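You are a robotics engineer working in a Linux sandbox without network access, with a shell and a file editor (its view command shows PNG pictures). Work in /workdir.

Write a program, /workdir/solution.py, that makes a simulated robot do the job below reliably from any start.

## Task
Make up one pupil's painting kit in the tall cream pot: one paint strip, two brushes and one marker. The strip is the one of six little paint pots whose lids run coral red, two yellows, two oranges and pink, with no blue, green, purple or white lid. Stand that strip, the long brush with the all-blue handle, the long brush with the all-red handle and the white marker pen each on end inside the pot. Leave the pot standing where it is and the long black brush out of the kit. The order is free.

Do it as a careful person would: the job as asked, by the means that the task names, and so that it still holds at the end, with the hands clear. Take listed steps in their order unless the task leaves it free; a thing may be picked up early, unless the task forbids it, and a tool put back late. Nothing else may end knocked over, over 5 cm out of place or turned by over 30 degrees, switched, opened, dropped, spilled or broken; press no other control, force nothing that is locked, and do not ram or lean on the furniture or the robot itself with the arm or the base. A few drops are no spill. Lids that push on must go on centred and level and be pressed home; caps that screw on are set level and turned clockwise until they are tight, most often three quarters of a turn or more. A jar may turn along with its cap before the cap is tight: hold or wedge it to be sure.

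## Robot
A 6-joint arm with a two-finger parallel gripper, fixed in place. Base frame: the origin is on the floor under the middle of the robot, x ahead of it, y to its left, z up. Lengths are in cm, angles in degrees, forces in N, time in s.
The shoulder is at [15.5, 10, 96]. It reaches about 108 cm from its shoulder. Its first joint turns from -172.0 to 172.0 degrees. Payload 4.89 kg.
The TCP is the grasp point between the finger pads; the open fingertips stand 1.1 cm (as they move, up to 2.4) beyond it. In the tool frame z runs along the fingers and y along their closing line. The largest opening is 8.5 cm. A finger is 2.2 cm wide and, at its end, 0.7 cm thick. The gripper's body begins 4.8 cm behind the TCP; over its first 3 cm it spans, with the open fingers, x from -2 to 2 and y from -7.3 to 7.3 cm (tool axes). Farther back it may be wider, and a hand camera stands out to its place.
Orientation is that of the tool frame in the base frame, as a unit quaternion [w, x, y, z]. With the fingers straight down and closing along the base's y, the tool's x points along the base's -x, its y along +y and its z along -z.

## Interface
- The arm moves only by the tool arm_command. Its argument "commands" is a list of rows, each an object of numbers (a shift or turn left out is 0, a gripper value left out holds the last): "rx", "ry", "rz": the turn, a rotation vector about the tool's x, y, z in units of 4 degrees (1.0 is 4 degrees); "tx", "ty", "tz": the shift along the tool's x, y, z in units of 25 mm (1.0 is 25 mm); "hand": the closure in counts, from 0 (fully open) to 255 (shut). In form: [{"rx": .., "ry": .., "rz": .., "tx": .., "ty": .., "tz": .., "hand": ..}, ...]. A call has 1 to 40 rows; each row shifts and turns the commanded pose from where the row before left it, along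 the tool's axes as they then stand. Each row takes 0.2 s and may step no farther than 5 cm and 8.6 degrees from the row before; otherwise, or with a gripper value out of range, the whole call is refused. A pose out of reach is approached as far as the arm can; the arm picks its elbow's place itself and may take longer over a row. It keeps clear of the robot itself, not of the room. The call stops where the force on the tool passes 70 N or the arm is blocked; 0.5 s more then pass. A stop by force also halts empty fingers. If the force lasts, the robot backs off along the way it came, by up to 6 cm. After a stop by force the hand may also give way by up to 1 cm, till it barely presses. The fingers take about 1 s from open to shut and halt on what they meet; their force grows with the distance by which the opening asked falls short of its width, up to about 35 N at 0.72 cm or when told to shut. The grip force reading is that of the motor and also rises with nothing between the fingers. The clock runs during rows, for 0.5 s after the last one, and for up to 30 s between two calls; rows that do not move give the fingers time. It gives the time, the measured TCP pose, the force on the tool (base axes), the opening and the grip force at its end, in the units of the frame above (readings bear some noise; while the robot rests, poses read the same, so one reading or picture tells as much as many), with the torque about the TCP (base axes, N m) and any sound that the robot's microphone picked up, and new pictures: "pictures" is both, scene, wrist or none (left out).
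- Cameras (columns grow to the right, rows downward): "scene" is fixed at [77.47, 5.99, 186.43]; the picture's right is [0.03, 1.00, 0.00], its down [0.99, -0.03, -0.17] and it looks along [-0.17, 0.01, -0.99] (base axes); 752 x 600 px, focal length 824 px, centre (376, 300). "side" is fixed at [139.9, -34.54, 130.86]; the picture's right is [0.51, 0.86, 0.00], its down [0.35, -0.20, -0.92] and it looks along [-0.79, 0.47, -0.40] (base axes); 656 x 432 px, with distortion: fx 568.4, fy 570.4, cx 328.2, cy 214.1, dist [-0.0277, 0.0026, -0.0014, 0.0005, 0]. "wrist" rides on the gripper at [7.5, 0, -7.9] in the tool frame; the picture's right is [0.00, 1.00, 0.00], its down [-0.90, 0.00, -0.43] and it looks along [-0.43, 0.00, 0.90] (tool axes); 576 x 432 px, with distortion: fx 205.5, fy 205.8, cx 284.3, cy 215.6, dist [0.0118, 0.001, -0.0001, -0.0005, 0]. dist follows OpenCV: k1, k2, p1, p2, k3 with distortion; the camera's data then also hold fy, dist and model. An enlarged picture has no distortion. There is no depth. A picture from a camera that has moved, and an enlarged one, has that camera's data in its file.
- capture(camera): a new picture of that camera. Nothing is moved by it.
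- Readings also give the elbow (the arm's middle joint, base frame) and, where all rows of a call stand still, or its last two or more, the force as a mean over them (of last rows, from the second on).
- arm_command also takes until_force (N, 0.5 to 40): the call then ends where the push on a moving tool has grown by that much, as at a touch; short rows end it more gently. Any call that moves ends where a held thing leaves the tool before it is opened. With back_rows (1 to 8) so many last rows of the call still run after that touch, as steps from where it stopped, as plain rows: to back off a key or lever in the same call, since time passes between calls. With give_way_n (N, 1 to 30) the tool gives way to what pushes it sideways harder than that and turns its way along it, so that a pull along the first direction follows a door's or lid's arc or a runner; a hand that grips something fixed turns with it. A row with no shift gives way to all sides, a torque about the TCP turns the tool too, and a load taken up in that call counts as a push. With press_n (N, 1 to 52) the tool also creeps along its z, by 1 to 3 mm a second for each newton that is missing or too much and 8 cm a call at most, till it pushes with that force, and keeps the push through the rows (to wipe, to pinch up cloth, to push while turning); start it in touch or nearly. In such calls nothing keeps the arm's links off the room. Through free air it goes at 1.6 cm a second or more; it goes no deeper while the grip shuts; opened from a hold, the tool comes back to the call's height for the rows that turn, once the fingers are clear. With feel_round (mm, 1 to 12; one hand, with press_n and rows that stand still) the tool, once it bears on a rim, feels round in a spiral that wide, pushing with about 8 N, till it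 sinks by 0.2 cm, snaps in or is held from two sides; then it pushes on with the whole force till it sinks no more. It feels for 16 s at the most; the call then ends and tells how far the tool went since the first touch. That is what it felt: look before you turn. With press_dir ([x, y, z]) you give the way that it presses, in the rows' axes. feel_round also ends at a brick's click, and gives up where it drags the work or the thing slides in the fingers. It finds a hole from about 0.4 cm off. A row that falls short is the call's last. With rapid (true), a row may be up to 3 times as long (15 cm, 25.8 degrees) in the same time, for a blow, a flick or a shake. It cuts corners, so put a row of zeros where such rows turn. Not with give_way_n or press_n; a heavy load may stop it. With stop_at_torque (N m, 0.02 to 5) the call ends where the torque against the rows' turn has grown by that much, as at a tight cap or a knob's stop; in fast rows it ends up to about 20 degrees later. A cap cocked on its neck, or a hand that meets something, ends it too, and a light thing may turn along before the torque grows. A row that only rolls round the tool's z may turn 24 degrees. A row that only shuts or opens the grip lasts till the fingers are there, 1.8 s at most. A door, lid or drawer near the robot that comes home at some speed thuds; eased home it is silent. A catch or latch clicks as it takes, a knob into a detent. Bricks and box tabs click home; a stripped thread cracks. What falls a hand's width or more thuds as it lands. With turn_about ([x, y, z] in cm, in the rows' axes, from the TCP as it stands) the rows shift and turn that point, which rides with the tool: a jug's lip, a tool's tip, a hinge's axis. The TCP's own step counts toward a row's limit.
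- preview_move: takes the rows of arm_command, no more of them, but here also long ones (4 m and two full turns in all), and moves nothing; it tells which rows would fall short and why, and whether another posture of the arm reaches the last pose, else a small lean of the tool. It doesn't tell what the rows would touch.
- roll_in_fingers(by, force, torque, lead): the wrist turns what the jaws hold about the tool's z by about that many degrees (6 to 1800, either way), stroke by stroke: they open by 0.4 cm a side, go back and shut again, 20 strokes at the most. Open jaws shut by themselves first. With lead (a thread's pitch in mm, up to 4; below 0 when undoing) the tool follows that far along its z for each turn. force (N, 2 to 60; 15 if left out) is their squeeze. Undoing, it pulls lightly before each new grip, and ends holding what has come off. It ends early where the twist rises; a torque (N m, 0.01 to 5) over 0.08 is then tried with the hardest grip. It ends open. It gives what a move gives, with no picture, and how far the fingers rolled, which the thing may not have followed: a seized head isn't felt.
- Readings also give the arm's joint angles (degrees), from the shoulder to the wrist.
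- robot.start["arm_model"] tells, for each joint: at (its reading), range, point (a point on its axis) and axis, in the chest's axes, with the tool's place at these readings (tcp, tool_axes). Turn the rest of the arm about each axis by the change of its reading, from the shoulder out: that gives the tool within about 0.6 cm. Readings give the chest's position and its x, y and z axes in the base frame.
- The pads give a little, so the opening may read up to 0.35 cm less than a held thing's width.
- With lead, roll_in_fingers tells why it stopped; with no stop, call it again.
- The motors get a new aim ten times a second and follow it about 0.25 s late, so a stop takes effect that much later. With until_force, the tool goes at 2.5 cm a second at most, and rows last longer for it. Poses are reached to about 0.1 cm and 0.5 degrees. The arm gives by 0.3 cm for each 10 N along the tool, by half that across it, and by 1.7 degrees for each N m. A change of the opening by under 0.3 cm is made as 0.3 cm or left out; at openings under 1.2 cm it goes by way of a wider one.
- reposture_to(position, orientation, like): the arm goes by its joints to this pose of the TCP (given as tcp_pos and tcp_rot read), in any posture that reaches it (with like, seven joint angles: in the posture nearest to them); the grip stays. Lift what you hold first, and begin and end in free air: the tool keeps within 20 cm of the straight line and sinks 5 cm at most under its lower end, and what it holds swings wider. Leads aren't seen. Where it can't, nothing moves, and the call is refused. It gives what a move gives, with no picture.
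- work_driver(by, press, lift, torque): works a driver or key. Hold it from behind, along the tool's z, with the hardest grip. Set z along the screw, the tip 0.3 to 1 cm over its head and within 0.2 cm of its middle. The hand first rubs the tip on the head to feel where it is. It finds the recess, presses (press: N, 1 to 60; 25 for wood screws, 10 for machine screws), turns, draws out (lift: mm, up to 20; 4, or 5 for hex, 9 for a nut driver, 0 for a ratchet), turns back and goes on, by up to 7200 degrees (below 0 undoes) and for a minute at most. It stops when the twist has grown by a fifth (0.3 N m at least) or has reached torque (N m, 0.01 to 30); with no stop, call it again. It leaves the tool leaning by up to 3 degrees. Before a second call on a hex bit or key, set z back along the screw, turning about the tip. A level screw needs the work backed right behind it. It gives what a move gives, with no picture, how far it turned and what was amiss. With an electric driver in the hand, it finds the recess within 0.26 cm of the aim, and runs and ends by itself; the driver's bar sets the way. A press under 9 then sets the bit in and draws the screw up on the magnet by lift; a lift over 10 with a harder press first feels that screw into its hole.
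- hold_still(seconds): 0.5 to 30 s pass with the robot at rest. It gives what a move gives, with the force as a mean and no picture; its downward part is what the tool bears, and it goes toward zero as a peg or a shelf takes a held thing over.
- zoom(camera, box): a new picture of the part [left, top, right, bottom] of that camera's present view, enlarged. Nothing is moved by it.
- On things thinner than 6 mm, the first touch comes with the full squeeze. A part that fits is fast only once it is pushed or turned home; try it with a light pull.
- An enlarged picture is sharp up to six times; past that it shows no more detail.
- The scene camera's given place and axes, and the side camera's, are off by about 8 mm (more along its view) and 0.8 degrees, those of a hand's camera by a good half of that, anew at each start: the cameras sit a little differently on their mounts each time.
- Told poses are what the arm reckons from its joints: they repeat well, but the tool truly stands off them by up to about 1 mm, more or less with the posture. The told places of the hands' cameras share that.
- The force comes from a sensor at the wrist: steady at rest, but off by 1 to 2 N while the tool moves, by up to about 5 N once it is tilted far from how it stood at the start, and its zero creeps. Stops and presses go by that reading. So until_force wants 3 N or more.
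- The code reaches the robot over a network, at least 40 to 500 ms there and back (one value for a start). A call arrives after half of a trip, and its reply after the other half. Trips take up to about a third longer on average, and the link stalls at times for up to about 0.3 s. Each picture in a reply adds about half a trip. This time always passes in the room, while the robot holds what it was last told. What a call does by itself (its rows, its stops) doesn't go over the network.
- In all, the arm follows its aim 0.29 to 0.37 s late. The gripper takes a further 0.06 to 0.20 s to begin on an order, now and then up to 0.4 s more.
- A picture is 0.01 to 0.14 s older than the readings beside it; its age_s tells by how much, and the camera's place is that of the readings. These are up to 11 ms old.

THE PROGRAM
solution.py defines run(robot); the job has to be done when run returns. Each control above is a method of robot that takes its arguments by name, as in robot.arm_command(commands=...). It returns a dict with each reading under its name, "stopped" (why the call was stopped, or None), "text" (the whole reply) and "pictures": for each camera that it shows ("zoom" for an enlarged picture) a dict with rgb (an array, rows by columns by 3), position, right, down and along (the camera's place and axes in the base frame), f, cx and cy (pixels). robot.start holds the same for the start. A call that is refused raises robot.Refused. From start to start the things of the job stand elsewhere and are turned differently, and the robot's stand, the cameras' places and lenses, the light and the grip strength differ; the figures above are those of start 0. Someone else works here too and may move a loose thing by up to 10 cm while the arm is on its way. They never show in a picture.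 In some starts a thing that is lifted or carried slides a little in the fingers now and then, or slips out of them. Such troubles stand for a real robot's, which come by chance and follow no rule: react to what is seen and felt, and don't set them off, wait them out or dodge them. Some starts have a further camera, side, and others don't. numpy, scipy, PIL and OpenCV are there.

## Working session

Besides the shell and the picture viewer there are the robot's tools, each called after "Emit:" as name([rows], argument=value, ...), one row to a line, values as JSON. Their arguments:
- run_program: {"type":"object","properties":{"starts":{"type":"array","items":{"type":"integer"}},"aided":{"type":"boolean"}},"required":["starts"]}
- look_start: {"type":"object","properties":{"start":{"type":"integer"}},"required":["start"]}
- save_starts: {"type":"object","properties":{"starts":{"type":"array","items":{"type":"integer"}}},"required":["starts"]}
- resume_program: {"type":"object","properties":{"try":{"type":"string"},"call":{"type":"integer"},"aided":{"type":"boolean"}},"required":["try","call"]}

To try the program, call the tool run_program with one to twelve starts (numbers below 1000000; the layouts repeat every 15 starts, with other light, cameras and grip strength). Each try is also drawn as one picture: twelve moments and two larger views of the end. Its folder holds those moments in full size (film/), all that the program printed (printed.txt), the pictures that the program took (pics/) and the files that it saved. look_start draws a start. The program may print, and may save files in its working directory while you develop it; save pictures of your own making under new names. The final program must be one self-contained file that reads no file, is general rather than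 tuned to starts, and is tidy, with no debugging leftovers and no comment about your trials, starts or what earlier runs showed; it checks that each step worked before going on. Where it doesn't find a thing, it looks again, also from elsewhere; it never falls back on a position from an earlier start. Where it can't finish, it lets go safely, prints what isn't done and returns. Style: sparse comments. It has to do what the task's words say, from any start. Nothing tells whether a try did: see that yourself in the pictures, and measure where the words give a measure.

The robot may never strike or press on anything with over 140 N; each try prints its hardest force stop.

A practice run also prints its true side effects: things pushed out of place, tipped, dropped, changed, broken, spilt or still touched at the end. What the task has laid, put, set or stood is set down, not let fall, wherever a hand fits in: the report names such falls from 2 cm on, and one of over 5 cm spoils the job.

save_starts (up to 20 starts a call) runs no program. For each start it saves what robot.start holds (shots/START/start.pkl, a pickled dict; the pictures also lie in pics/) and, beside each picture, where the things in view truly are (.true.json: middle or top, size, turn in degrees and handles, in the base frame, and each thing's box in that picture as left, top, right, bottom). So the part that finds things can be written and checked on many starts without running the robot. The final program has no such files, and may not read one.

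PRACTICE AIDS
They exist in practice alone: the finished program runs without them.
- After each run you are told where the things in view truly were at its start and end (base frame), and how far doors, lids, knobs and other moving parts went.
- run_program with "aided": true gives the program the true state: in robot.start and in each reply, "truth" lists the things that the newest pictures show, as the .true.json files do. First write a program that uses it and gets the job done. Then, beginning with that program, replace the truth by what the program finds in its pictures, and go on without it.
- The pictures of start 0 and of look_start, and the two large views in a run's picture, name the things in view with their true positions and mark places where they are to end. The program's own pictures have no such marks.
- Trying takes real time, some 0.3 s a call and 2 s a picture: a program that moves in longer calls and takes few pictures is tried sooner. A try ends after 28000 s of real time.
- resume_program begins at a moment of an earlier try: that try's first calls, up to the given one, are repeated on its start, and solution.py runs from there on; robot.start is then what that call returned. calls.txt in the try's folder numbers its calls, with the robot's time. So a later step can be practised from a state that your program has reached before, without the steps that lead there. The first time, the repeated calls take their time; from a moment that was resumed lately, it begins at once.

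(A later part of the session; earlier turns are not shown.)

```bash
cd /workdir; cat dev/p0_head.py dev/p1_arm.py dev/p2_cam.py
```

```text
"""Stand the warm paint strip, the white marker and the blue and red brushes in the cream pot.

Lengths are in cm and angles in degrees, in the robot's base frame unless said otherwise.
"""
from contextlib import suppress
from dataclasses import dataclass
from functools import cached_property
from itertools import chain as chained, combinations, product

import cv2
import numpy as np
from scipy.optimize import least_squares
from scipy.spatial import cKDTree
from scipy.spatial.transform import Rotation

TABLE = 75.0
UP = np.array([0.0, 0.0, 1.0])


class Setback(Exception):
    """A step did not work; the thing is looked for and tried again."""


def norm(v):
    return np.linalg.norm(v, axis=-1)


def unit(v):
    return v / np.maximum(norm(v), 1e-9)[..., None]


def dot(a, b):
    return np.sum(a * b, axis=-1)


def heading(degrees):
    a = np.radians(degrees)
    return np.stack([np.cos(a), np.sin(a), np.zeros_like(a)], axis=-1)


def bearing(v):
    return np.degrees(np.arctan2(v[..., 1], v[..., 0]))


def frame(z, x):
    """Rotation(s) with the given z axis and an x axis as near to x as can be."""
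    z = unit(z)
    x = unit(x - dot(x, z)[..., None] * z)
    return np.stack(np.broadcast_arrays(x, np.cross(z, x), z), axis=-1)


def turned(R, v):
    return np.einsum("...ij,...j->...i", R, v)


def disc(radius, step):
    g = np.arange(-np.floor(radius / step), np.floor(radius / step) + 1) * step
    points = np.array([(x, y, 0.0) for x in g for y in g])
    return points[norm(points) <= radius + 1e-6]


# ---------------------------------------------------------------- arm

class Kinematics:
    """Closed-form joint angles of the arm, elbow up, with the link sizes of its told model."""

    def __init__(self, start):
        model = start["arm_model"]
        joints = [0, 1, 3, 4, 5, 6]
        base, shoulder, elbow, wrist1, wrist2, wrist3 = np.array(model["point"])[joints]
        axes = np.array(model["axis"])[joints]
        self.limits = np.array(model["range"])[joints]
        self.base = base + start["chest position"]
        self.upper = norm(np.cross(elbow - shoulder, axes[1]))
        self.fore = norm(np.cross(wrist1 - elbow, axes[1]))
        self.aside = (wrist2 - base) @ axes[1]
        self.wrist = (wrist2 - wrist3) @ axes[4]
        self.tool = (model["tcp"] - wrist2) @ axes[5]

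    def wrist_axes(self, p, z):
        centre = p - self.tool * z - self.base
        sine = np.minimum(self.aside / norm(centre[..., :2]), 1)
        pan = bearing(centre) - np.degrees(np.arcsin(sine))
        return centre, pan, unit(np.cross(z, heading(pan + 90)))

    def solve(self, p, R):
        """Joint angles, and the places of elbow, first wrist joint and wrist centre."""
        x, z = R[..., 0], R[..., 2]
        centre, pan, link = self.wrist_axes(p, z)
        out, side = heading(pan), heading(pan + 90)
        first = centre - self.wrist * link - self.aside * side
        cosine = (dot(first, first) - self.upper ** 2 - self.fore ** 2) / (2 * self.upper * self.fore)
        bend = np.arccos(np.clip(cosine, -1, 1))
        lift = (np.arctan2(dot(first, out), first[..., 2])
                - np.arctan2(self.fore * np.sin(bend), self.upper + self.fore * np.cos(bend)))
        pitch = lift + bend + np.arctan2(link[..., 2], dot(link, out))
        swing = np.arccos(np.clip(dot(z, side), -1, 1))
        roll = np.arctan2(dot(x, np.cross(link, z)), -dot(x, link))
        angles = np.degrees(np.stack([np.radians(pan), lift, bend, pitch, swing, roll], axis=-1))
        elbow = self.upper * (np.sin(lift)[..., None] * out + np.cos(lift)[..., None] * UP)
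        return angles, self.base + elbow, self.base + first, self.base + centre

    def slack(self, p, R):
        """Degrees left to a joint stop, a singular posture or the hand meeting the forearm; negative beyond."""
        angles = self.solve(p, R)[0]
        low = np.maximum(self.limits[:, 0], [-180, -180, 14, -180, 18, -180])
        high = np.minimum(self.limits[:, 1], [180, 180, 158, 260, 156, 180])
        folded = angles[..., 3] - 0.6 * (angles[..., 4] - 112)
        return np.minimum(np.minimum(angles - low, high - angles).min(axis=-1), folded) - 2

    def path(self, start, goal, share):
        """Poses at these shares of a straight way on which the last joint turns evenly."""
        (p0, R0), (p1, R1) = start, goal
        t = np.asarray(share)[:, None]
        p = p0 + t * (p1 - p0)
        z = unit(R0[:, 2] + t * (R1[:, 2] - R0[:, 2]))
        roll0, roll1 = self.solve(p0, R0)[0][5], self.solve(p1, R1)[0][5]
        roll = np.radians(roll0 + t * (roll1 - roll0))
        link = self.wrist_axes(p, z)[2]
        return p, frame(z, np.sin(roll) * np.cross(link, z) - np.cos(roll) * link)


class Arm:
    def __init__(self, robot):
        self.robot = robot
        self.kin = Kinematics(robot.start)
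        self.state = robot.start

    @property
    def pose(self):
        w, x, y, z = self.state["tcp_rot"]
        return np.array(self.state["tcp_pos"], float), Rotation.from_quat([x, y, z, w]).as_matrix()

    @property
    def width(self):
        return self.state["width"]

    def rows(self, start, goal, step):
        count = max(1, int(np.ceil(norm(goal[0] - start[0]) / step)))
        while True:
            p, R = self.kin.path(start, goal, np.linspace(0, 1, count + 1))
            back = R[:-1].transpose(0, 2, 1)
            turns = Rotation.from_matrix(back @ R[1:]).as_rotvec(degrees=True)
            if norm(turns).max() <= 8:
                break
            count += 1
            if count > 200:
                raise Setback("the way leads through a singular posture")
        values = np.hstack([turned(back, np.diff(p, axis=0)) / 2.5, turns / 4])
        return [dict(zip(("tx", "ty", "tz", "rx", "ry", "rz"), row.tolist())) for row in values]

    def send(self, rows, **options):
        for first in range(0, len(rows), 40):
            self.state = self.robot.arm_command(commands=rows[first:first + 40], **options)
            if self.state["stopped"]:
                return self.state["stopped"]
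            if any(key.startswith("out of reach") for key in self.state):
                raise Setback("the arm could not reach a pose")
        return None

    def move(self, *poses, step=4.0, **options):
        """Go through the poses; gives the reason if the move was stopped."""
        poses = [self.pose, *poses]
        rows = [row for a, b in zip(poses, poses[1:]) for row in self.rows(a, b, step)]
        return self.send(rows, **options)

    def shift(self, by, **options):
        p, R = self.pose
        return self.move((p + by, R), **options)

    def open_to(self, width):
        counts = np.interp(width, [0, 0.8, 2.9, 8.5], [255, 230, 170, 0])
        self.send([{"hand": int(round(counts))}])


# ---------------------------------------------------------------- cameras

class View:
    """A picture without distortion; `mount` is the shift and turn that corrects its told pose."""

    def __init__(self, picture, mount):
        self.rgb, self.mount = picture["rgb"], mount
        self.f, self.centre = picture["f"], np.array([picture["cx"], picture["cy"]]) - 0.5
        self.size = np.array(self.rgb.shape[1::-1])
        self.told_eye = np.array(picture["position"], float)
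        self.told_axes = frame(np.array(picture["along"]), np.array(picture["right"]))

    @cached_property
    def colours(self):
        return colour_maps(self.rgb)

    @property
    def eye(self):
        return self.told_eye + self.told_axes @ self.mount[:3]

    @property
    def axes(self):
        return self.told_axes @ Rotation.from_rotvec(self.mount[3:], degrees=True).as_matrix()

    def project(self, points):
        local = (points - self.eye) @ self.axes
        return self.centre + self.f * local[..., :2] / np.maximum(local[..., 2:], 1e-3)

    def read(self, colour, columns, rows):
        columns, rows = np.float32(columns), np.float32(rows)
        return np.vstack([cv2.remap(self.colours[colour], columns[i:i + 30000], rows[i:i + 30000], cv2.INTER_LINEAR)
                          for i in range(0, len(rows), 30000)])

    def on_level(self, pixels, z):
        flat = (pixels - self.centre) / self.f
        rays = np.concatenate([flat, np.ones_like(flat[..., :1])], axis=-1) @ self.axes.T
        return self.eye + rays * ((z - self.eye[2]) / np.minimum(rays[..., 2], -1e-3))[..., None]

    def shows(self, points):
        pixels = self.project(points)
        return np.all((pixels > 1) & (pixels < self.size - 2), axis=-1)

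    def plan(self, grid):
        """Grey picture resampled at a grid of places, and where it is valid."""
        grey = cv2.cvtColor(self.rgb, cv2.COLOR_RGB2GRAY)
        pixels = self.project(grid).astype(np.float32)
        return cv2.remap(grey, pixels, None, cv2.INTER_CUBIC, borderMode=cv2.BORDER_REPLICATE), self.shows(grid)


def table_grid(centre, half, step, along=heading(0)):
    g = np.arange(-half, half, step)
    across = np.cross(UP, along)
    return centre * [1, 1, 0] + TABLE * UP + g[None, :, None] * along + g[:, None, None] * across


def shared_marks(views, centre):
    """Pixel pairs that show the same spot of the table in two views."""
    grid = table_grid(centre, 36, 0.125)
    sift = cv2.SIFT_create(3000, contrastThreshold=0.015)
    marks = []
    for view in views:
        picture, valid = view.plan(grid)
        keys, codes = sift.detectAndCompute(picture, cv2.erode(np.uint8(valid), np.ones((13, 13))))
        spots = np.array([key.pt for key in keys]).reshape(-1, 2) * 0.125
        marks.append((grid[0, 0] + np.pad(spots, ((0, 0), (0, 1))), codes))
    pairs = []
    for (a, (spots_a, codes_a)), (b, (spots_b, codes_b)) in combinations(zip(views, marks), 2):
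        if min(len(spots_a), len(spots_b)) < 20:
            continue
        near = norm(spots_a[:, None, :2] - spots_b[None, :, :2]) < 7
        found = cv2.BFMatcher().knnMatch(codes_a, codes_b, k=2, mask=np.uint8(near))
        good = [m[0] for m in found if len(m) == 2 and m[0].distance < 0.7 * m[1].distance]
        if len(good) < 15:
            continue
        pa, pb = spots_a[[m.queryIdx for m in good]], spots_b[[m.trainIdx for m in good]]
        mapping, flat = cv2.findHomography(pa[:, :2], pb[:, :2], cv2.RANSAC, 0.13)
        if mapping is not None and np.count_nonzero(flat) >= 12:
            keep = np.flatnonzero(flat)[::np.count_nonzero(flat) // 150 + 1]
            pairs.append((a, a.project(pa[keep]), b, b.project(pb[keep])))
    return pairs


def calibrate(views, mounts, centre):
    """Correct the mounts, in place, so that all views agree about the table top."""
    spread = np.array([0.45] * 6 + [0.8] * 6)

    def misfit(values):
        mounts["wrist"][:], mounts["scene"][:] = values[:6], values[6:]
        gaps = [(a.on_level(pa, TABLE) - b.on_level(pb, TABLE))[:, :2].ravel() for a, pa, b, pb in pairs]
        return np.concatenate(gaps + [0.1 * values / spread])

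    values = np.concatenate([mounts["wrist"], mounts["scene"]])
    for _ in range(2):
        pairs = shared_marks(views, centre)
        values = least_squares(misfit, values, loss="cauchy", f_scale=0.1).x
        gaps = misfit(values)
    return sum(len(pair[1]) for pair in pairs), np.median(np.abs(gaps))


def stereo(a, b, centre):
    """Points that stand above the table, from two views taken at one height."""
    base = (b.eye - a.eye) * [1, 1, 0]
    step = 0.2
    grid = table_grid(centre, 48, step, unit(base))
    (left, seen_left), (right, seen_right) = a.plan(grid), b.plan(grid)
    matcher = cv2.StereoSGBM_create(-21, 48, 5, P1=200, P2=1600, disp12MaxDiff=1, preFilterCap=31,
                                    uniquenessRatio=15, speckleWindowSize=40, speckleRange=1,
                                    mode=cv2.STEREO_SGBM_MODE_HH)
    shift = matcher.compute(left, right) / 16
    contrast = cv2.morphologyEx(cv2.blur(left, (3, 3)), cv2.MORPH_GRADIENT, np.ones((9, 9)))
    rows, columns = np.nonzero(seen_left & (contrast > 12) & (shift > 0) & (shift < 24))
    shift = shift[rows, columns]
    both = seen_right[rows, np.maximum(columns - np.int32(shift) - 3, 0)]
    share = (shift * step / (shift * step + norm(base)))[both, None]
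    spots = grid[rows[both], columns[both]]
    points = spots + share * (a.eye - spots)
    return points[points[:, 2] > TABLE + 0.9]


def relief(views, centre):
    """Raised places on which two of the stereo pairs agree."""
    clouds = [stereo(a, b, centre) for a, b in combinations(views, 2)]
    agreed = [a[cKDTree(b).query(a, distance_upper_bound=0.5)[0] < 1] for a, b in combinations(clouds, 2)]
    cells, counts = np.unique(np.round(np.vstack(agreed) / 0.7), axis=0, return_counts=True)
    return cells[counts >= 4] * 0.7
```

```bash
cd /workdir; cat dev/p3_see.py
```

```text
# ---------------------------------------------------------------- recognising things

def ramp(x, zero, one):
    return np.clip((x - zero) / (one - zero), 0, 1)


def colour_maps(rgb):
    """How well each pixel fits each colour, after balancing the picture on the wood."""
    rgb = cv2.GaussianBlur(np.float32(rgb), None, 0.6) + 8
    red, blue = np.log(rgb[..., 0] / rgb[..., 1]), np.log(rgb[..., 2] / rgb[..., 1])
    wood = (red > 0.15) & (red < 0.5) & (blue < -0.4) & (blue > -0.9) & (rgb[..., 1] > 70)
    if wood.mean() > 0.05:
        rgb *= np.float32([184, 136, 74]) / np.median(rgb[wood], axis=0)
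    red, blue = np.log(rgb[..., 0] / rgb[..., 1]), np.log(rgb[..., 2] / rgb[..., 1])
    least, most = rgb.min(axis=-1), rgb.max(axis=-1)
    plain = ramp(np.log(most / least), 0.65, 0.3)
    scarlet = ramp(red, 0.5, 0.8) * ramp(blue, -0.6, -0.35) * ramp(blue, 0.35, 0.15)

    def or_cup(lid, cup_red, cup_blue):
        """A paint shows paler through its cup than on its lid."""
        return np.maximum(lid, ramp(np.hypot(red - cup_red, 0.6 * (blue - cup_blue)), 0.13, 0.06))

    return {
        "blue": ramp(blue - red, 0.0, 0.3) * ramp(blue - red, 1.1, 0.85),
        "azure": ramp(blue - red, 0.3, 0.7),
        "red": scarlet,
        "black": ramp(most, 120, 85) * plain * ramp(blue - red, 0.25, 0.1),
        "white": np.maximum(ramp(least, 150, 235), ramp(least, 100, 170) * ramp(blue - red, -0.11, -0.04)),
        "steel": ramp(least, 85, 140),
        "coral": or_cup(scarlet, 0.52, -0.02),
        "lemon": ramp(red, 0.2, 0.1) * ramp(red, -0.25, -0.1) * ramp(blue, -0.25, -0.42),
        "yellow": or_cup(ramp(blue, -0.75, -1.05), 0.16, -0.46),
        "amber": or_cup(ramp(blue, -0.75, -1.05), 0.3, -0.3),
        "orange": or_cup(ramp(red, 0.4, 0.52) * ramp(blue, -0.25, -0.5), 0.39, -0.21),
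        "pink": ramp(red, 0.25, 0.45) * ramp(blue, 0.0, 0.2),
        "plain": plain,
        "clutter": 1 - ramp(red, 0.1, 0.2) * ramp(red, 0.7, 0.55) * ramp(blue, -0.25, -0.4),
        "cream": ramp(least, 70, 170) * plain,
    }


def sample(view, colour, points):
    pixels = view.project(points).reshape(-1, points.shape[-2], 2)
    return view.read(colour, pixels[..., 0], pixels[..., 1]).reshape(points.shape[:-1])


def climb(score, seeds, spread, starts=3, apart=1.0):
    """Cross-entropy search from the best few distinct seeds; gives the top and its score."""
    rng = np.random.default_rng(0)
    values = score(seeds)
    tops = []
    for _ in range(starts):
        if not np.isfinite(values.max()):
            break
        best = seeds[np.argmax(values)]
        values = np.where(norm(seeds - best) < apart, -np.inf, values)
        scatter = np.diag(np.broadcast_to(spread, best.shape) ** 2.0)
        for _ in range(14):
            tries = np.vstack([best, rng.multivariate_normal(best, scatter, 150)])
            results = score(tries)
            elite = tries[np.argsort(-results)[:15]]
            scatter = 0.35 * scatter + 0.65 * (elite - best).T @ (elite - best) / len(elite)
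            best = elite[0]
        tops.append((best, results.max()))
    return max(tops, key=lambda top: top[1])


@dataclass(eq=False)
class Kind:
    """A long thing, known by colour probes round its outline.

    A probe lies `along` the axis, and `across` and `ahead` of that point in the picture;
    `cap` is the radius of an end face, which shows the more the thing points at the camera.
    `sure` is the evidence that proves it to be there; `holds` and `tilts` give the cost of each grip.
    """
    name: str
    stations: tuple
    radii: tuple
    rest: float
    anchor: tuple
    sure: dict
    probes: list
    holds: dict
    tilts: dict
    widths: tuple
    upside_down: float = 0.0
    face: float = 0.0

    @property
    def length(self):
        return self.stations[-1]

    def radius(self, along):
        return np.interp(along, self.stations, self.radii)

    def axis_of(self, ends):
        axis = unit(ends[..., 3:] - ends[..., :3])
        return (ends[..., :3] + ends[..., 3:] - self.length * axis) / 2, axis

    def evidence(self, first, axis, view, above):
        """Colour evidence for each pose in one view; what is lower than `above` fades out."""
        start, way = (first - view.eye) @ view.axes, axis @ view.axes
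        start, way, side = (np.float32(v.T[..., None]) for v in (start, way, unit(np.cross(way, start))))
        total = 0
        for colour, probes in self.probes:
            along, across, ahead, cap, weight = np.float32(probes.T)
            points = start + along * way
            ray = points / np.sqrt((points ** 2).sum(axis=0))
            ahead = ahead + cap * np.abs((way * ray).sum(axis=0))
            x, y, z = points + across * side + ahead * np.cross(ray, side, axis=0)
            scale = view.f / np.maximum(z, 1e-3)
            values = view.read(colour, view.centre[0] + scale * x, view.centre[1] + scale * y)
            total += (values * ramp(first[:, 2:] + along * axis[:, 2:], above - 3, above)) @ weight
        return total

    def match(self, ends, views, above=0.0):
        """Mean evidence for each pair of ends; a view counts the less, the more end-on it is."""
        first, axis = self.axis_of(ends)
        shares = [0.05 + norm(np.cross(axis, unit(first - view.eye))) for view in views]
        return np.average([self.evidence(first, axis, view, above) for view in views], axis=0, weights=shares)

    def fit(self, seeds, views, penalty, facing=UP, spread=0.3, above=0.0, starts=3):
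        def score(ends):
            stretch = norm(ends[:, 3:] - ends[:, :3]) - self.length
            evidence = self.match(ends + np.tile(self.face * facing, 2), views, above)
            return evidence - penalty(*self.axis_of(ends)) - 0.02 * stretch ** 2

        ends, value = climb(score, seeds, spread, starts)
        return Rod(self, *self.axis_of(ends), value)


@dataclass
class Rod:
    kind: Kind
    first: np.ndarray
    axis: np.ndarray
    score: float = 0.0

    def at(self, along):
        return self.first + np.asarray(along, float)[..., None] * self.axis

    @property
    def ends(self):
        return self.at([0, self.kind.length])

    @property
    def middle(self):
        return self.at(self.kind.length / 2)

    def balls(self):
        along = np.linspace(0.5, self.kind.length - 0.5, int(self.kind.length))
        return np.column_stack([self.at(along), self.kind.radius(along)])

    def distance(self, points):
        inset = 0.7 * self.kind.radii[0]
        along = np.clip((points - self.first) @ self.axis, inset, self.kind.length - inset)
        return norm(points - self.at(along)) - self.kind.radius(along)

    def gap(self, other):
        return min(norm(self.ends - ends).max() for ends in (other.ends, other.ends[::-1]))

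    def carried(self, pose):
        return Rod(self.kind, pose[0] + pose[1] @ self.first, pose[1] @ self.axis, self.score)

    def seen_from(self, pose):
        return Rod(self.kind, (self.first - pose[0]) @ pose[1], self.axis @ pose[1], self.score)


def shaft_probes(low, high, stations, radii, weight):
    along = np.linspace(low + 0.3, high - 0.3, int((high - low) / 0.7) + 1)
    radius = np.interp(along, stations, radii)
    rows = [(s, side * offset, 0, 0, share) for s, r in zip(along, radius) for side in (-1, 1)
            for offset, share in ((0.3 * r, 1), (0.7 * r, 1), (r + 0.15, -1), (r + 0.45, -1.4))]
    caps = {stations[0]: radii[0], stations[-1]: radii[-1]}
    rows += [(end, 0, way * step, way * caps.get(end, 0), share * len(along) / 6)
             for end, way in ((low, -1), (high, 1)) for step, share in ((-0.15, 1), (-0.5, 1), (0.15, -1), (0.5, -1))]
    rows = np.array(rows)
    rows[:, -1] *= weight / rows[rows[:, -1] > 0, -1].sum()
    return rows


def lid_probes(along, weight):
    rings = ((0.45, range(15, 360, 60), 1 / 12), (0.72, range(45, 360, 60), 1 / 12),
             (1.45, (45, 70, 110, 135, 225, 250, 290, 315), -1 / 8))
    return np.array([(along, radius * np.sin(turn), radius * np.cos(turn), 0, share * weight)
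                     for radius, turns, share in rings for turn in np.radians(turns)])


def brush(colour, length):
    handle = length - 3.55
    stations, radii = (0, 11.5, 14.5, handle, length - 1.2, length), (0.22, 0.46, 0.47, 0.42, 0.3, 0.2)
    probes = [(colour, shaft_probes(0, handle, stations, radii, 0.85)),
              ("steel", shaft_probes(handle, handle + 2.3, stations, radii, 0.15))]
    return Kind(f"{colour} brush", stations, radii, rest=0.42, anchor=(colour, 11.0), probes=probes,
                sure={"lying": 0.3, "held": 0.25, "standing": 0.13},
                holds={15.0: 0, 16.0: 0.3, 13.8: 0.4, 12.5: 1.2}, widths=(0.8, 1.1), upside_down=10,
                tilts={8: 0, 2: 0, 14: 0.6, 21: 2, -6: 1, -14: 2})


def marker():
    stations, radii = (0, 4.5, 9.5, 14.0), (0.55, 0.69, 0.69, 0.55)
    beside = np.array([(along, across, 0, 0, -0.03) for along in range(1, 14) for across in (-1.2, 1.2)])
    return Kind("white marker", stations, radii, rest=0.7, anchor=("white", 7.0),
                sure={"lying": 0.55, "held": 0.35, "standing": 0.2},
                probes=[("white", shaft_probes(0, 14.0, stations, radii, 1.0)), ("azure", beside)],
                holds={12.0: 0, 11.3: 0.8}, widths=(1.15, 1.6),
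                tilts={25: 0, 15: 0.2, 35: 0.6, 0: 0.6, -10: 1.5, -20: 2.5})


def strip():
    lids = 1.08 + 2.83 * np.arange(6)
    colours = ("coral", "lemon", "yellow", "amber", "orange", "pink")
    return Kind("paint strip", (0, 16.3), (1.25, 1.25), rest=0.8, face=0.6, anchor=("pink", lids[-1]),
                sure={"lying": 0.3, "held": 0.22, "standing": 0.12},
                probes=[(colour, lid_probes(along, 1 / 6)) for colour, along in zip(colours, lids)],
                holds={13.9: 0, 12.4: 1.0}, widths=(1.2, 2.9),
                tilts={25: 0, 15: 0.2, 35: 0.3, 0: 0.6, -10: 1.5, -20: 2.5})


KIT = (marker(), strip(), brush("blue", 21.1), brush("red", 20.7))
BLACK_BRUSH = brush("black", 20.3)


def fit_lying(kind, seeds, views, starts=3):
    """Things mostly lie flat, with bare wood to both sides."""
    along = np.linspace(0, kind.length, 12)[:, None]
    aside = (kind.radius(along) + 0.7) * [[[1]], [[-1]]]

    def penalty(first, axis):
        rise = np.stack([first[:, 2], first[:, 2] + kind.length * axis[:, 2]]) - TABLE - kind.rest
        flanks = first[:, None, None] + along * axis[:, None, None] + aside * np.cross(UP, axis)[:, None, None]
        clutter = np.mean([sample(view, "clutter", flanks).mean(axis=-1).max(axis=-1) for view in views], axis=0)
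        return 0.4 * clutter + (0.012 * np.abs(rise) + 0.2 * np.maximum(-rise - 0.25, 0)).sum(axis=0)

    return kind.fit(seeds, views, penalty, starts=starts)


def lying_seeds(kind, view, allowed):
    """Likely pairs of ends, through the ridges that the thing's telling colour makes in a view."""
    colour, along = kind.anchor
    level = TABLE + kind.rest
    size = int(3.0 * view.f / (view.eye[2] - level)) | 1
    ridge = cv2.morphologyEx(view.colours[colour], cv2.MORPH_TOPHAT, np.ones((size, size)))
    ridge = cv2.GaussianBlur(ridge, None, size / 14)
    rows, columns = np.nonzero(ridge > 0.12)
    promise = np.sqrt(np.abs(ridge)) * (1.2 - cv2.blur(view.colours["clutter"], (2 * size, 2 * size)))
    spots = view.on_level(np.stack([columns, rows], axis=-1)[np.argsort(-promise[rows, columns])], level)
    spots = spots[allowed(spots)]
    spots = spots[np.sort(np.unique(np.round(spots[:, :2] / 0.4), axis=0, return_index=True)[1])[:1200]]
    if not len(spots):
        return np.zeros((0, 6))
    axes = heading(np.arange(0, 360, 2.5))
    first = spots[:, None] - along * axes
    aside = (kind.radii[1] + 0.7) * np.cross(UP, axes)
    worth = 0
    for colour, probes in kind.probes:
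        for s in probes[probes[:, -1] > 0][::12, 0]:
            left, middle, right = (sample(view, colour, first + s * axes + k * aside) for k in (-1, 0, 1))
            worth = worth + middle - np.maximum(left, right)
    spot, turn = np.unravel_index(np.argsort(-worth.ravel())[:3000], worth.shape)
    return np.hstack([first[spot, turn], first[spot, turn] + kind.length * axes[turn]])


def find_lying(kind, views, allowed):
    seeds = np.vstack([lying_seeds(kind, view, allowed) for view in views[:2]])
    return fit_lying(kind, seeds, views, starts=4) if len(seeds) else None


POT_INNER, POT_OUTER, POT_FLOOR, POT_RIM = 3.1, 3.5, TABLE + 0.55, TABLE + 10.0


def rim_match(centres, views):
    ring = heading(np.arange(0, 360, 7.5))
    centres = np.pad(centres, ((0, 0), (0, 1)), constant_values=POT_RIM)[:, None]
    total = 0
    for view in views:
        inner, rim_in, rim_out, outer = (sample(view, "cream", centres + radius * ring) for radius in (
            POT_INNER - 0.17, POT_INNER + 0.12, POT_OUTER - 0.12, POT_OUTER + 0.17))
        mouth = sample(view, "plain", centres + disc(2.6, 0.8)).mean(axis=-1)
        total += (rim_in - inner + rim_out - outer).mean(axis=-1) * (0.3 + 0.7 * mouth)
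    return total / len(views)


def find_pot(views, seeds):
    centre, score = climb(lambda centres: rim_match(centres, views), seeds[:, :2], 0.15, starts=4)
    return np.append(centre, POT_RIM), score


def pot_seeds(view):
    size = int(4.0 * view.f / (view.eye[2] - POT_RIM)) | 1
    hollow = cv2.blur(view.colours["plain"] * (1 - view.colours["white"]), (size, size))
    hollow -= cv2.blur(view.colours["plain"] * (1 - view.colours["white"]), (3 * size, 3 * size))
    rows, columns = np.nonzero(hollow > 0.2)
    return view.on_level(np.stack([columns, rows], axis=-1), POT_RIM)


def jittered(rod, count, reach):
    rng = np.random.default_rng(0)
    scale = rng.uniform(0, 1, (count, 1)) ** 2 * reach
    return rod.ends.ravel() + scale * (np.tile(rng.normal(size=(count, 3)), 2) + 0.5 * rng.normal(size=(count, 6)))


def fit_near(rod, view):
    """The lying thing again, from close by; its heights stay as they were measured."""
    def penalty(first, axis):
        heights = np.stack([first[:, 2], first[:, 2] + rod.kind.length * axis[:, 2]], axis=-1)
        return 0.3 * norm(heights - rod.ends[:, 2]) ** 2

    seeds = jittered(rod, 1500, 1.0)
    seeds[:, 2::3] = rod.ends[:, 2]
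    return rod.kind.fit(seeds, [view], penalty, spread=0.15, starts=2)


def fit_held(held, pose, view):
    """The thing between the pads, in the tool's frame, where it may have slid along or swung."""
    pad = held.at(-held.first @ held.axis)

    def ends_for(values):
        swing = Rotation.from_euler("y", values[:, 1:2] / 12)
        return np.hstack([pad + swing.apply(end - pad + values[:, :1] * held.axis) for end in held.ends])

    def score(values):
        ends = pose[0] + ends_for(values).reshape(-1, 2, 3) @ pose[1].T + 0.2 * values[:, None, 2:] @ view.axes.T[:2]
        cost = np.sqrt(np.abs(values[:, :2]) + 0.05) @ [0.06, 0.02] + 0.01 * norm(values[:, 2:]) ** 2
        return held.kind.match(ends.reshape(-1, 6), [view]) - cost

    seeds = np.array([(slide, swing, 0, 0) for slide in np.arange(-4, 4.1, 0.4) for swing in np.arange(-10, 10.1, 0.4)])
    values, value = climb(score, seeds, [0.3, 0.3, 0.7, 0.7])
    return Rod(held.kind, *held.kind.axis_of(ends_for(values[None])[0]), value)


def fit_standing(kind, views, pot, before=None):
    """The pose that best shows the thing in the pot."""
    def penalty(first, axis):
        foot = np.where(axis[:, 2:] > 0, first, first + kind.length * axis)
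        slope = axis / np.where(np.abs(axis[:, 2:]) > 0.1, axis[:, 2:], 0.1)
        places = np.stack([foot, foot + slope * (POT_RIM - foot[:, 2:])])
        outside = np.maximum(norm((places - pot)[..., :2]) + 0.7 * kind.radii[0] - POT_INNER, 0).sum(axis=0)
        rise = foot[:, 2] - POT_FLOOR - 0.3 * kind.radii[0]
        return 0.3 * outside + 0.1 * np.abs(rise)

    rng = np.random.default_rng(0)
    spots = pot + disc(POT_INNER - 0.7 * kind.radii[0], 0.1)
    feet, crossings = rng.choice(spots, 6000), rng.choice(spots, 6000)
    feet[:, 2] = POT_FLOOR + 0.3 * kind.radii[0]
    seeds = np.hstack([feet, feet + kind.length * unit(crossings - feet)])
    if before is None:
        seeds[::2] = np.roll(seeds[::2], 3, axis=1)
    else:
        seeds = np.vstack([np.roll(seeds, 3 * (before.axis[2] < 0), axis=1), jittered(before, 500, 0.6)])
    return kind.fit(seeds, views, penalty, 0 * UP, above=POT_RIM - 3, starts=4)
```

```bash
cd /workdir; cat dev/p4_plan.py
```

```text
# ---------------------------------------------------------------- planning

CAMERA = np.array([7.5, 0.0, -7.9])
FINGERTIP, PAD_HALF = 2.35, 1.1


def chain(a, b, radius):
    a, b = np.array(a, float), np.array(b, float)
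    return [(*point, radius) for point in np.linspace(a, b, int(norm(b - a) / (1.2 * radius)) + 2)]


def hand_balls(opening):
    """Balls that cover the hand, in the tool's frame; the pads come first."""
    half, knuckle = opening / 2, 5.3 + 0.13 * opening
    corners = [np.array([x, y, 1]) for x, y in product((-1, 1), repeat=2)]
    pads = [ball for k in corners for ball in chain(k * [0.65, half + 0.4, 1.9], k * [0.65, half + 0.5, -1], 0.5)]
    rest = chain((0, 0, -10.5), (0, 0, -24), 4.4) + chain((0, -3, -7.5), (0, 3, -7.5), 2.2)
    rest += [(8.7, 0, -10, 2.4), (5.5, 0, -11.5, 1.6), (-4, 0, -10, 2.7)]
    for k in corners:
        rest += chain(k * [0.6, half + 2.2, -2.4], k * [0.6, knuckle, -7], 1.0)
        rest += chain(k * [0.9, half + 1.0, -2.2], k * [0.9, 1.8, -6.5], 1.0)
    return np.array(pads), np.array(rest)


def placed(balls, p, R):
    centres = p[:, None] + balls[:, :3] @ R.transpose(0, 2, 1)
    return np.concatenate([centres, np.broadcast_to(balls[:, 3:], centres[..., :1].shape)], axis=-1)


def shortfall(value, wanted):
    return np.maximum(1 - value / wanted, 0) ** 2


class World:
    """What is known to be on the table, and how far a pose of the arm keeps from it."""

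    def __init__(self, kin):
        self.kin = kin
        self.pot = None
        self.inside, self.lying = {}, {}
        self.tops = np.zeros((0, 3))
        self.tree = cKDTree(self.tops)

    def map_clutter(self, views, centre):
        renewed = np.all([view.shows(self.tops) for view in views], axis=0)
        tops = np.vstack([self.tops[~renewed], relief(views, centre)])
        keep = norm((tops - self.pot)[:, :2]) > np.where(tops[:, 2] > POT_RIM - 1, 12, POT_OUTER + 1.5)
        for rod in self.lying.values():
            keep &= rod.distance(tops) > 1.3
        self.tops = tops[keep]
        columns = np.vstack([self.tops - drop * UP for drop in np.arange(0, 30, 0.7)])
        self.tree = cKDTree(np.unique(np.round(columns[columns[:, 2] > TABLE], 2), axis=0))

    def distance(self, points, ignore=None):
        gaps = np.minimum(self.tree.query(points, distance_upper_bound=10)[0] - 0.2, 10)
        rods = [rod for rod in (*self.inside.values(), *self.lying.values()) if rod.kind is not ignore]
        for rod in rods:
            gaps = np.minimum(gaps, rod.distance(points))
        if self.pot is not None:
            aside = np.abs(norm((points - self.pot)[..., :2]) - (POT_INNER + POT_OUTER) / 2) - 0.2
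            gaps = np.minimum(gaps, np.hypot(np.maximum(aside, 0), np.maximum(points[..., 2] - POT_RIM, 0)))
        return gaps

    def arm_balls(self, p, R):
        """Balls that cover wrist and forearm, the forearm's last."""
        _, elbow, first, centre = self.kin.solve(p, R)
        side = self.kin.aside * np.cross(UP, unit((first - self.kin.base) * [1, 1, 0]))
        spots = [centre, first + side, first + side / 2, *(first + k / 6 * (elbow - first) for k in range(6))]
        return np.pad(np.stack(spots, axis=1), ((0, 0), (0, 0), (0, 1)), constant_values=6.5)

    def clearances(self, p, R, opening, held=None, ignore=None):
        """Free room round the pads, and round the rest of the arm with what it holds."""
        pads, rest = hand_balls(opening)
        if held is not None:
            rest = np.vstack([rest, held.balls()])
        arm, pads = self.arm_balls(p, R), placed(pads, p, R)
        balls = np.concatenate([placed(rest, p, R), arm], axis=1)
        body = np.minimum(self.distance(balls[..., :3], ignore), balls[..., 2] - TABLE) - balls[..., 3]
        own = norm(arm[:, -6:, :3] - (p + R @ CAMERA)[:, None]) - 9
        return ((self.distance(pads[..., :3], ignore) - pads[..., 3]).min(axis=-1),
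                np.minimum(body.min(axis=-1), own.min(axis=-1)))

    def within_reach(self, p, R):
        inward = unit((self.kin.base - p) * [1, 1, 0])
        tries = p + np.arange(0, 40)[:, None] * inward
        return tries[np.argmax(self.kin.slack(tries, np.broadcast_to(R, (40, 3, 3))) > 4)], R

    def route(self, start, goal, opening, held=None):
        """Poses to go through: straight if that is clear, otherwise over the top."""
        def room(poses):
            p, R = map(np.concatenate, zip(*(self.kin.path(a, b, np.linspace(0, 1, 25))
                                             for a, b in zip(poses, poses[1:]))))
            slack = self.kin.slack(p, R)
            gaps = np.minimum(*self.clearances(p, R, opening, held))
            if slack.min() < min(0, slack[0], slack[-1]) - 1:
                return -np.inf
            ends = np.minimum(gaps[0] + 0.2 * norm(p - p[0]), gaps[-1] + 0.2 * norm(p - p[-1]))
            return (gaps - np.minimum(ends, 3.5)).min()

        top = max(start[0][2], goal[0][2])
        ways = [[start, goal]]
        for height in top + np.arange(0, 25, 6):
            up, over = (self.within_reach(np.append(p[:2], height), R) for p, R in (start, goal))
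            plumb = frame(-UP, -heading(bearing(up[0] + over[0] - 2 * self.kin.base)))
            ways += [[start, over, goal], [start, up, goal], [start, up, over, goal],
                     [start, up, self.within_reach((up[0] + over[0]) / 2, plumb), over, goal]]
        rooms = []
        for way in ways:
            rooms.append(room(way))
            if rooms[-1] > -0.3:
                break
        if max(rooms) < -2.5:
            raise Setback("there is no clear way")
        return ways[int(np.argmax(rooms))][1:]


@dataclass
class Grip:
    """`foot` is +1 if the thing's first end goes down into the pot; `camera` is +1 if it faces that end."""
    foot: int
    hold: float
    tilt: float
    camera: int

    def pose(self, rod):
        kind = rod.kind
        spot = rod.at(self.hold if self.foot > 0 else kind.length - self.hold)
        down_end = unit(-self.foot * rod.axis * [1, 1, 0])
        tilt = np.radians(self.tilt)
        R = frame(np.sin(tilt) * down_end - np.cos(tilt) * UP, self.camera * down_end)
        ground = spot[2] - kind.rest if spot[2] > TABLE + kind.rest + 0.5 else TABLE
        p = spot - (FINGERTIP - 0.4) * R[:, 2] + 0.9 * np.sin(tilt) * down_end
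        p[2] = ground + FINGERTIP * np.cos(tilt) + PAD_HALF * abs(np.sin(tilt))
        return p, R


def open_width(kind):
    return kind.widths[1] + 1.3


def grips(world, rod):
    """Ways to take the lying thing, as (cost, grip), cheapest first."""
    kind = rod.kind
    options = [Grip(*values) for values in product((1, -1), kind.holds, kind.tilts, (1, -1))]
    options = [grip for grip in options if grip.tilt * grip.camera > -10]
    p, R = map(np.array, zip(*(grip.pose(rod) for grip in options)))
    slack = np.minimum(world.kin.slack(p - 0.4 * UP, R), world.kin.slack(p + 5 * UP, R))
    pads, body = np.min([world.clearances(p + rise * UP, R, open_width(kind), ignore=kind)
                         for rise in (0, 2.5, 5, 8, 12)], axis=0)
    costs = 8 * shortfall(pads, 0.7) + 10 * shortfall(body, 2.0) + shortfall(slack, 8)
    costs += [kind.holds[grip.hold] + kind.tilts[grip.tilt] + (grip.camera < 0) * 1.0
              + (grip.foot < 0) * kind.upside_down for grip in options]
    fine = (slack > 0) & (pads > -0.3) & (body > 0.2)
    return [(costs[i], options[i]) for i in np.argsort(costs) if fine[i]]


def lanes(world, kind, failed):
    """Straight ways down to the pot's floor past what stands in it, as costs, feet and upward axes."""
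    along = np.arange(0.4, 24, 0.8)
    radii = np.maximum.accumulate(kind.radius(along))
    feet = world.pot + disc(POT_INNER - radii[0] - 0.35, 0.3) + (POT_FLOOR - POT_RIM) * UP
    mouths = world.pot + disc(POT_INNER - radii[-1] - 0.35, 0.3)
    feet, mouths = np.repeat(feet, len(mouths), axis=0), np.tile(mouths, (len(feet), 1))
    axes = unit(mouths - feet)
    points = feet[:, None] + along[:, None] * axes[:, None]
    free = np.full(len(feet), 5.0)
    for rod in world.inside.values():
        free = np.minimum(free, (rod.distance(points) - radii).min(axis=-1))
    floor_gap = POT_INNER - radii[0] - norm((feet - world.pot)[:, :2])
    rim_gap = POT_INNER - radii[-1] / axes[:, 2] - norm((mouths - world.pot)[:, :2])
    outward = np.degrees(dot(axes, unit(mouths - world.pot)))
    costs = 2.5 * shortfall(free, 1.0) + 4 * shortfall(np.minimum(floor_gap, rim_gap), 0.6)
    costs += 0.3 * rim_gap + 0.5 * shortfall(outward, 12) + 0.02 * np.degrees(np.arccos(axes[:, 2]))
    ways = np.hstack([feet, mouths])
    for foot, axis in failed:
        costs += 2 * shortfall(norm(ways - np.append(foot, foot + axis * (POT_RIM - foot[2]) / axis[2])), 2.5)
    chosen, left = [], costs.copy()
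    while len(chosen) < 16 and left.min() < costs.min() + 2.5:
        chosen.append(np.argmin(left))
        left[norm(ways - ways[chosen[-1]]) < 1.0] = np.inf
    return costs[chosen], feet[chosen], axes[chosen]


@dataclass
class Placing:
    cost: float
    pose: tuple
    foot: np.ndarray
    axis: np.ndarray

    def raised(self, by):
        return self.pose[0] + by * self.axis, self.pose[1]


APPROACH, WITHDRAW = 17.0, 5.0


def foot_of(held, grip):
    return held.ends[0 if grip.foot > 0 else 1]


def placing(world, held, grip, ways, near):
    """The best lane and side of the hand for standing the held thing in the pot, or None."""
    turns = np.arange(0, 360, 15.0)
    costs, feet, axes = (np.repeat(values, len(turns), axis=0) for values in ways)
    R = frame(axes, heading(np.resize(turns, len(axes)))) @ frame(grip.foot * held.axis, UP).T
    p = feet - R @ foot_of(held, grip)
    slack = np.min([world.kin.slack(p + shift, R) for shift in (0, APPROACH * axes, -WITHDRAW * R[..., 2])], axis=0)
    fine = slack > 0
    if not fine.any():
        return None
    costs, feet, axes, p, R, slack = (values[fine] for values in (costs, feet, axes, p, R, slack))
    shifts = [rise * axes for rise in (0, 2, 4.5, 8)] + [-back * R[..., 2] for back in (2, WITHDRAW)]
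    pads, body = np.min([world.clearances(p + shift, R, open_width(held.kind), ignore=held.kind)
                         for shift in shifts], axis=0)
    swing = np.abs(world.kin.solve(p, R)[0] - world.kin.solve(*near)[0])[:, 3:].sum(axis=-1)
    costs = costs + 3 * shortfall(pads, 1.0) + 6 * shortfall(body, 2.0) + shortfall(slack, 15) + swing / 400
    costs[body < 0] = np.inf
    best = np.argmin(costs)
    return Placing(costs[best], (p[best], R[best]), feet[best], axes[best]) if body[best] >= 0 else None


def showing(world, held, grip, plan, scene, tried):
    """A pose near the pot in which the scene camera sees both the pot and, against bare wood, the held thing."""
    angles = np.array(list(product((-40, 0, 40), range(-54, 55, 18), (-60, -30, 0, 30, 60))))
    R = (Rotation.from_euler("z", angles[:, :1], degrees=True).as_matrix() @ plan.pose[1]
         @ Rotation.from_euler("YZ", angles[:, 1:], degrees=True).as_matrix())
    shifts = disc(18, 6) + UP
    p, R = np.tile(plan.raised(APPROACH)[0] + shifts, (len(R), 1)), np.repeat(R, len(shifts), axis=0)
    slack = world.kin.slack(p, R)
    p, R, slack = (values[slack > 0] for values in (p, R, slack))
    balls = np.concatenate([placed(np.vstack(hand_balls(held.kind.widths[1])), p, R), world.arm_balls(p, R)], axis=1)

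    def hidden(spots):
        rays, offsets = unit(spots - scene.eye), balls[..., :3] - scene.eye
        gaps = np.sqrt(np.maximum(dot(offsets, offsets)[:, None] - (rays @ offsets.transpose(0, 2, 1)) ** 2, 0))
        return np.minimum(shortfall((gaps - balls[:, None, :, 3]).min(axis=-1), 1.5), 1).mean(axis=-1)

    spots = foot_of(held, grip) + np.arange(-1.5, 9, 1.5)[:, None] * grip.foot * held.axis
    spots = p[:, None] + spots @ R.transpose(0, 2, 1)
    ray, axes = unit(spots[:, 0] - scene.eye), R @ held.axis
    costs = 10 * hidden(spots) + 2 * hidden(world.pot + POT_OUTER * heading(np.arange(0, 360, 45)))
    for way in (axes, np.cross(axes, R[..., 1])):
        costs += 8 * shortfall(norm(np.cross(way, ray)), 0.7)
    costs += 1.5 * shortfall(np.abs(dot(R[..., 1], ray)), 0.6)
    costs += sum(sample(scene, "clutter", spots + shift).mean(axis=-1) for shift in disc(1.5, 1.5))
    costs += np.abs(world.kin.solve(p, R)[0] - world.kin.solve(*plan.pose)[0]).sum(axis=-1) / 200
    costs += 5 * ~scene.shows(spots).all(axis=-1) + 0.02 * norm(p - plan.pose[0]) + 5 * shortfall(slack, 10)
    costs += 20 * shortfall(np.minimum(*world.clearances(p, R, held.kind.widths[1], held)), 3)
    for pose in tried:
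        costs += 6 * shortfall(norm(p - pose[0]) + 10 * norm((R - pose[1]).reshape(-1, 9)), 30)
    return p[np.argmin(costs)], R[np.argmin(costs)]


def choose_grip(world, rod, avoided):
    """The grip that is best for both taking the thing and standing it in the pot."""
    ways = lanes(world, rod.kind, [])
    best, least = None, np.inf
    for cost, grip in sorted(((cost + 1.5 * avoided.count(grip), grip) for cost, grip in grips(world, rod)),
                             key=lambda option: option[0]):
        if cost + ways[0].min() + 0.5 >= least:
            break
        pose = grip.pose(rod)
        plan = placing(world, rod.seen_from(pose), grip, ways, pose)
        if plan and cost + plan.cost < least:
            best, least = grip, cost + plan.cost
    if best is None:
        raise Setback("no grip on it is within reach and clear of the other things")
    return best
```

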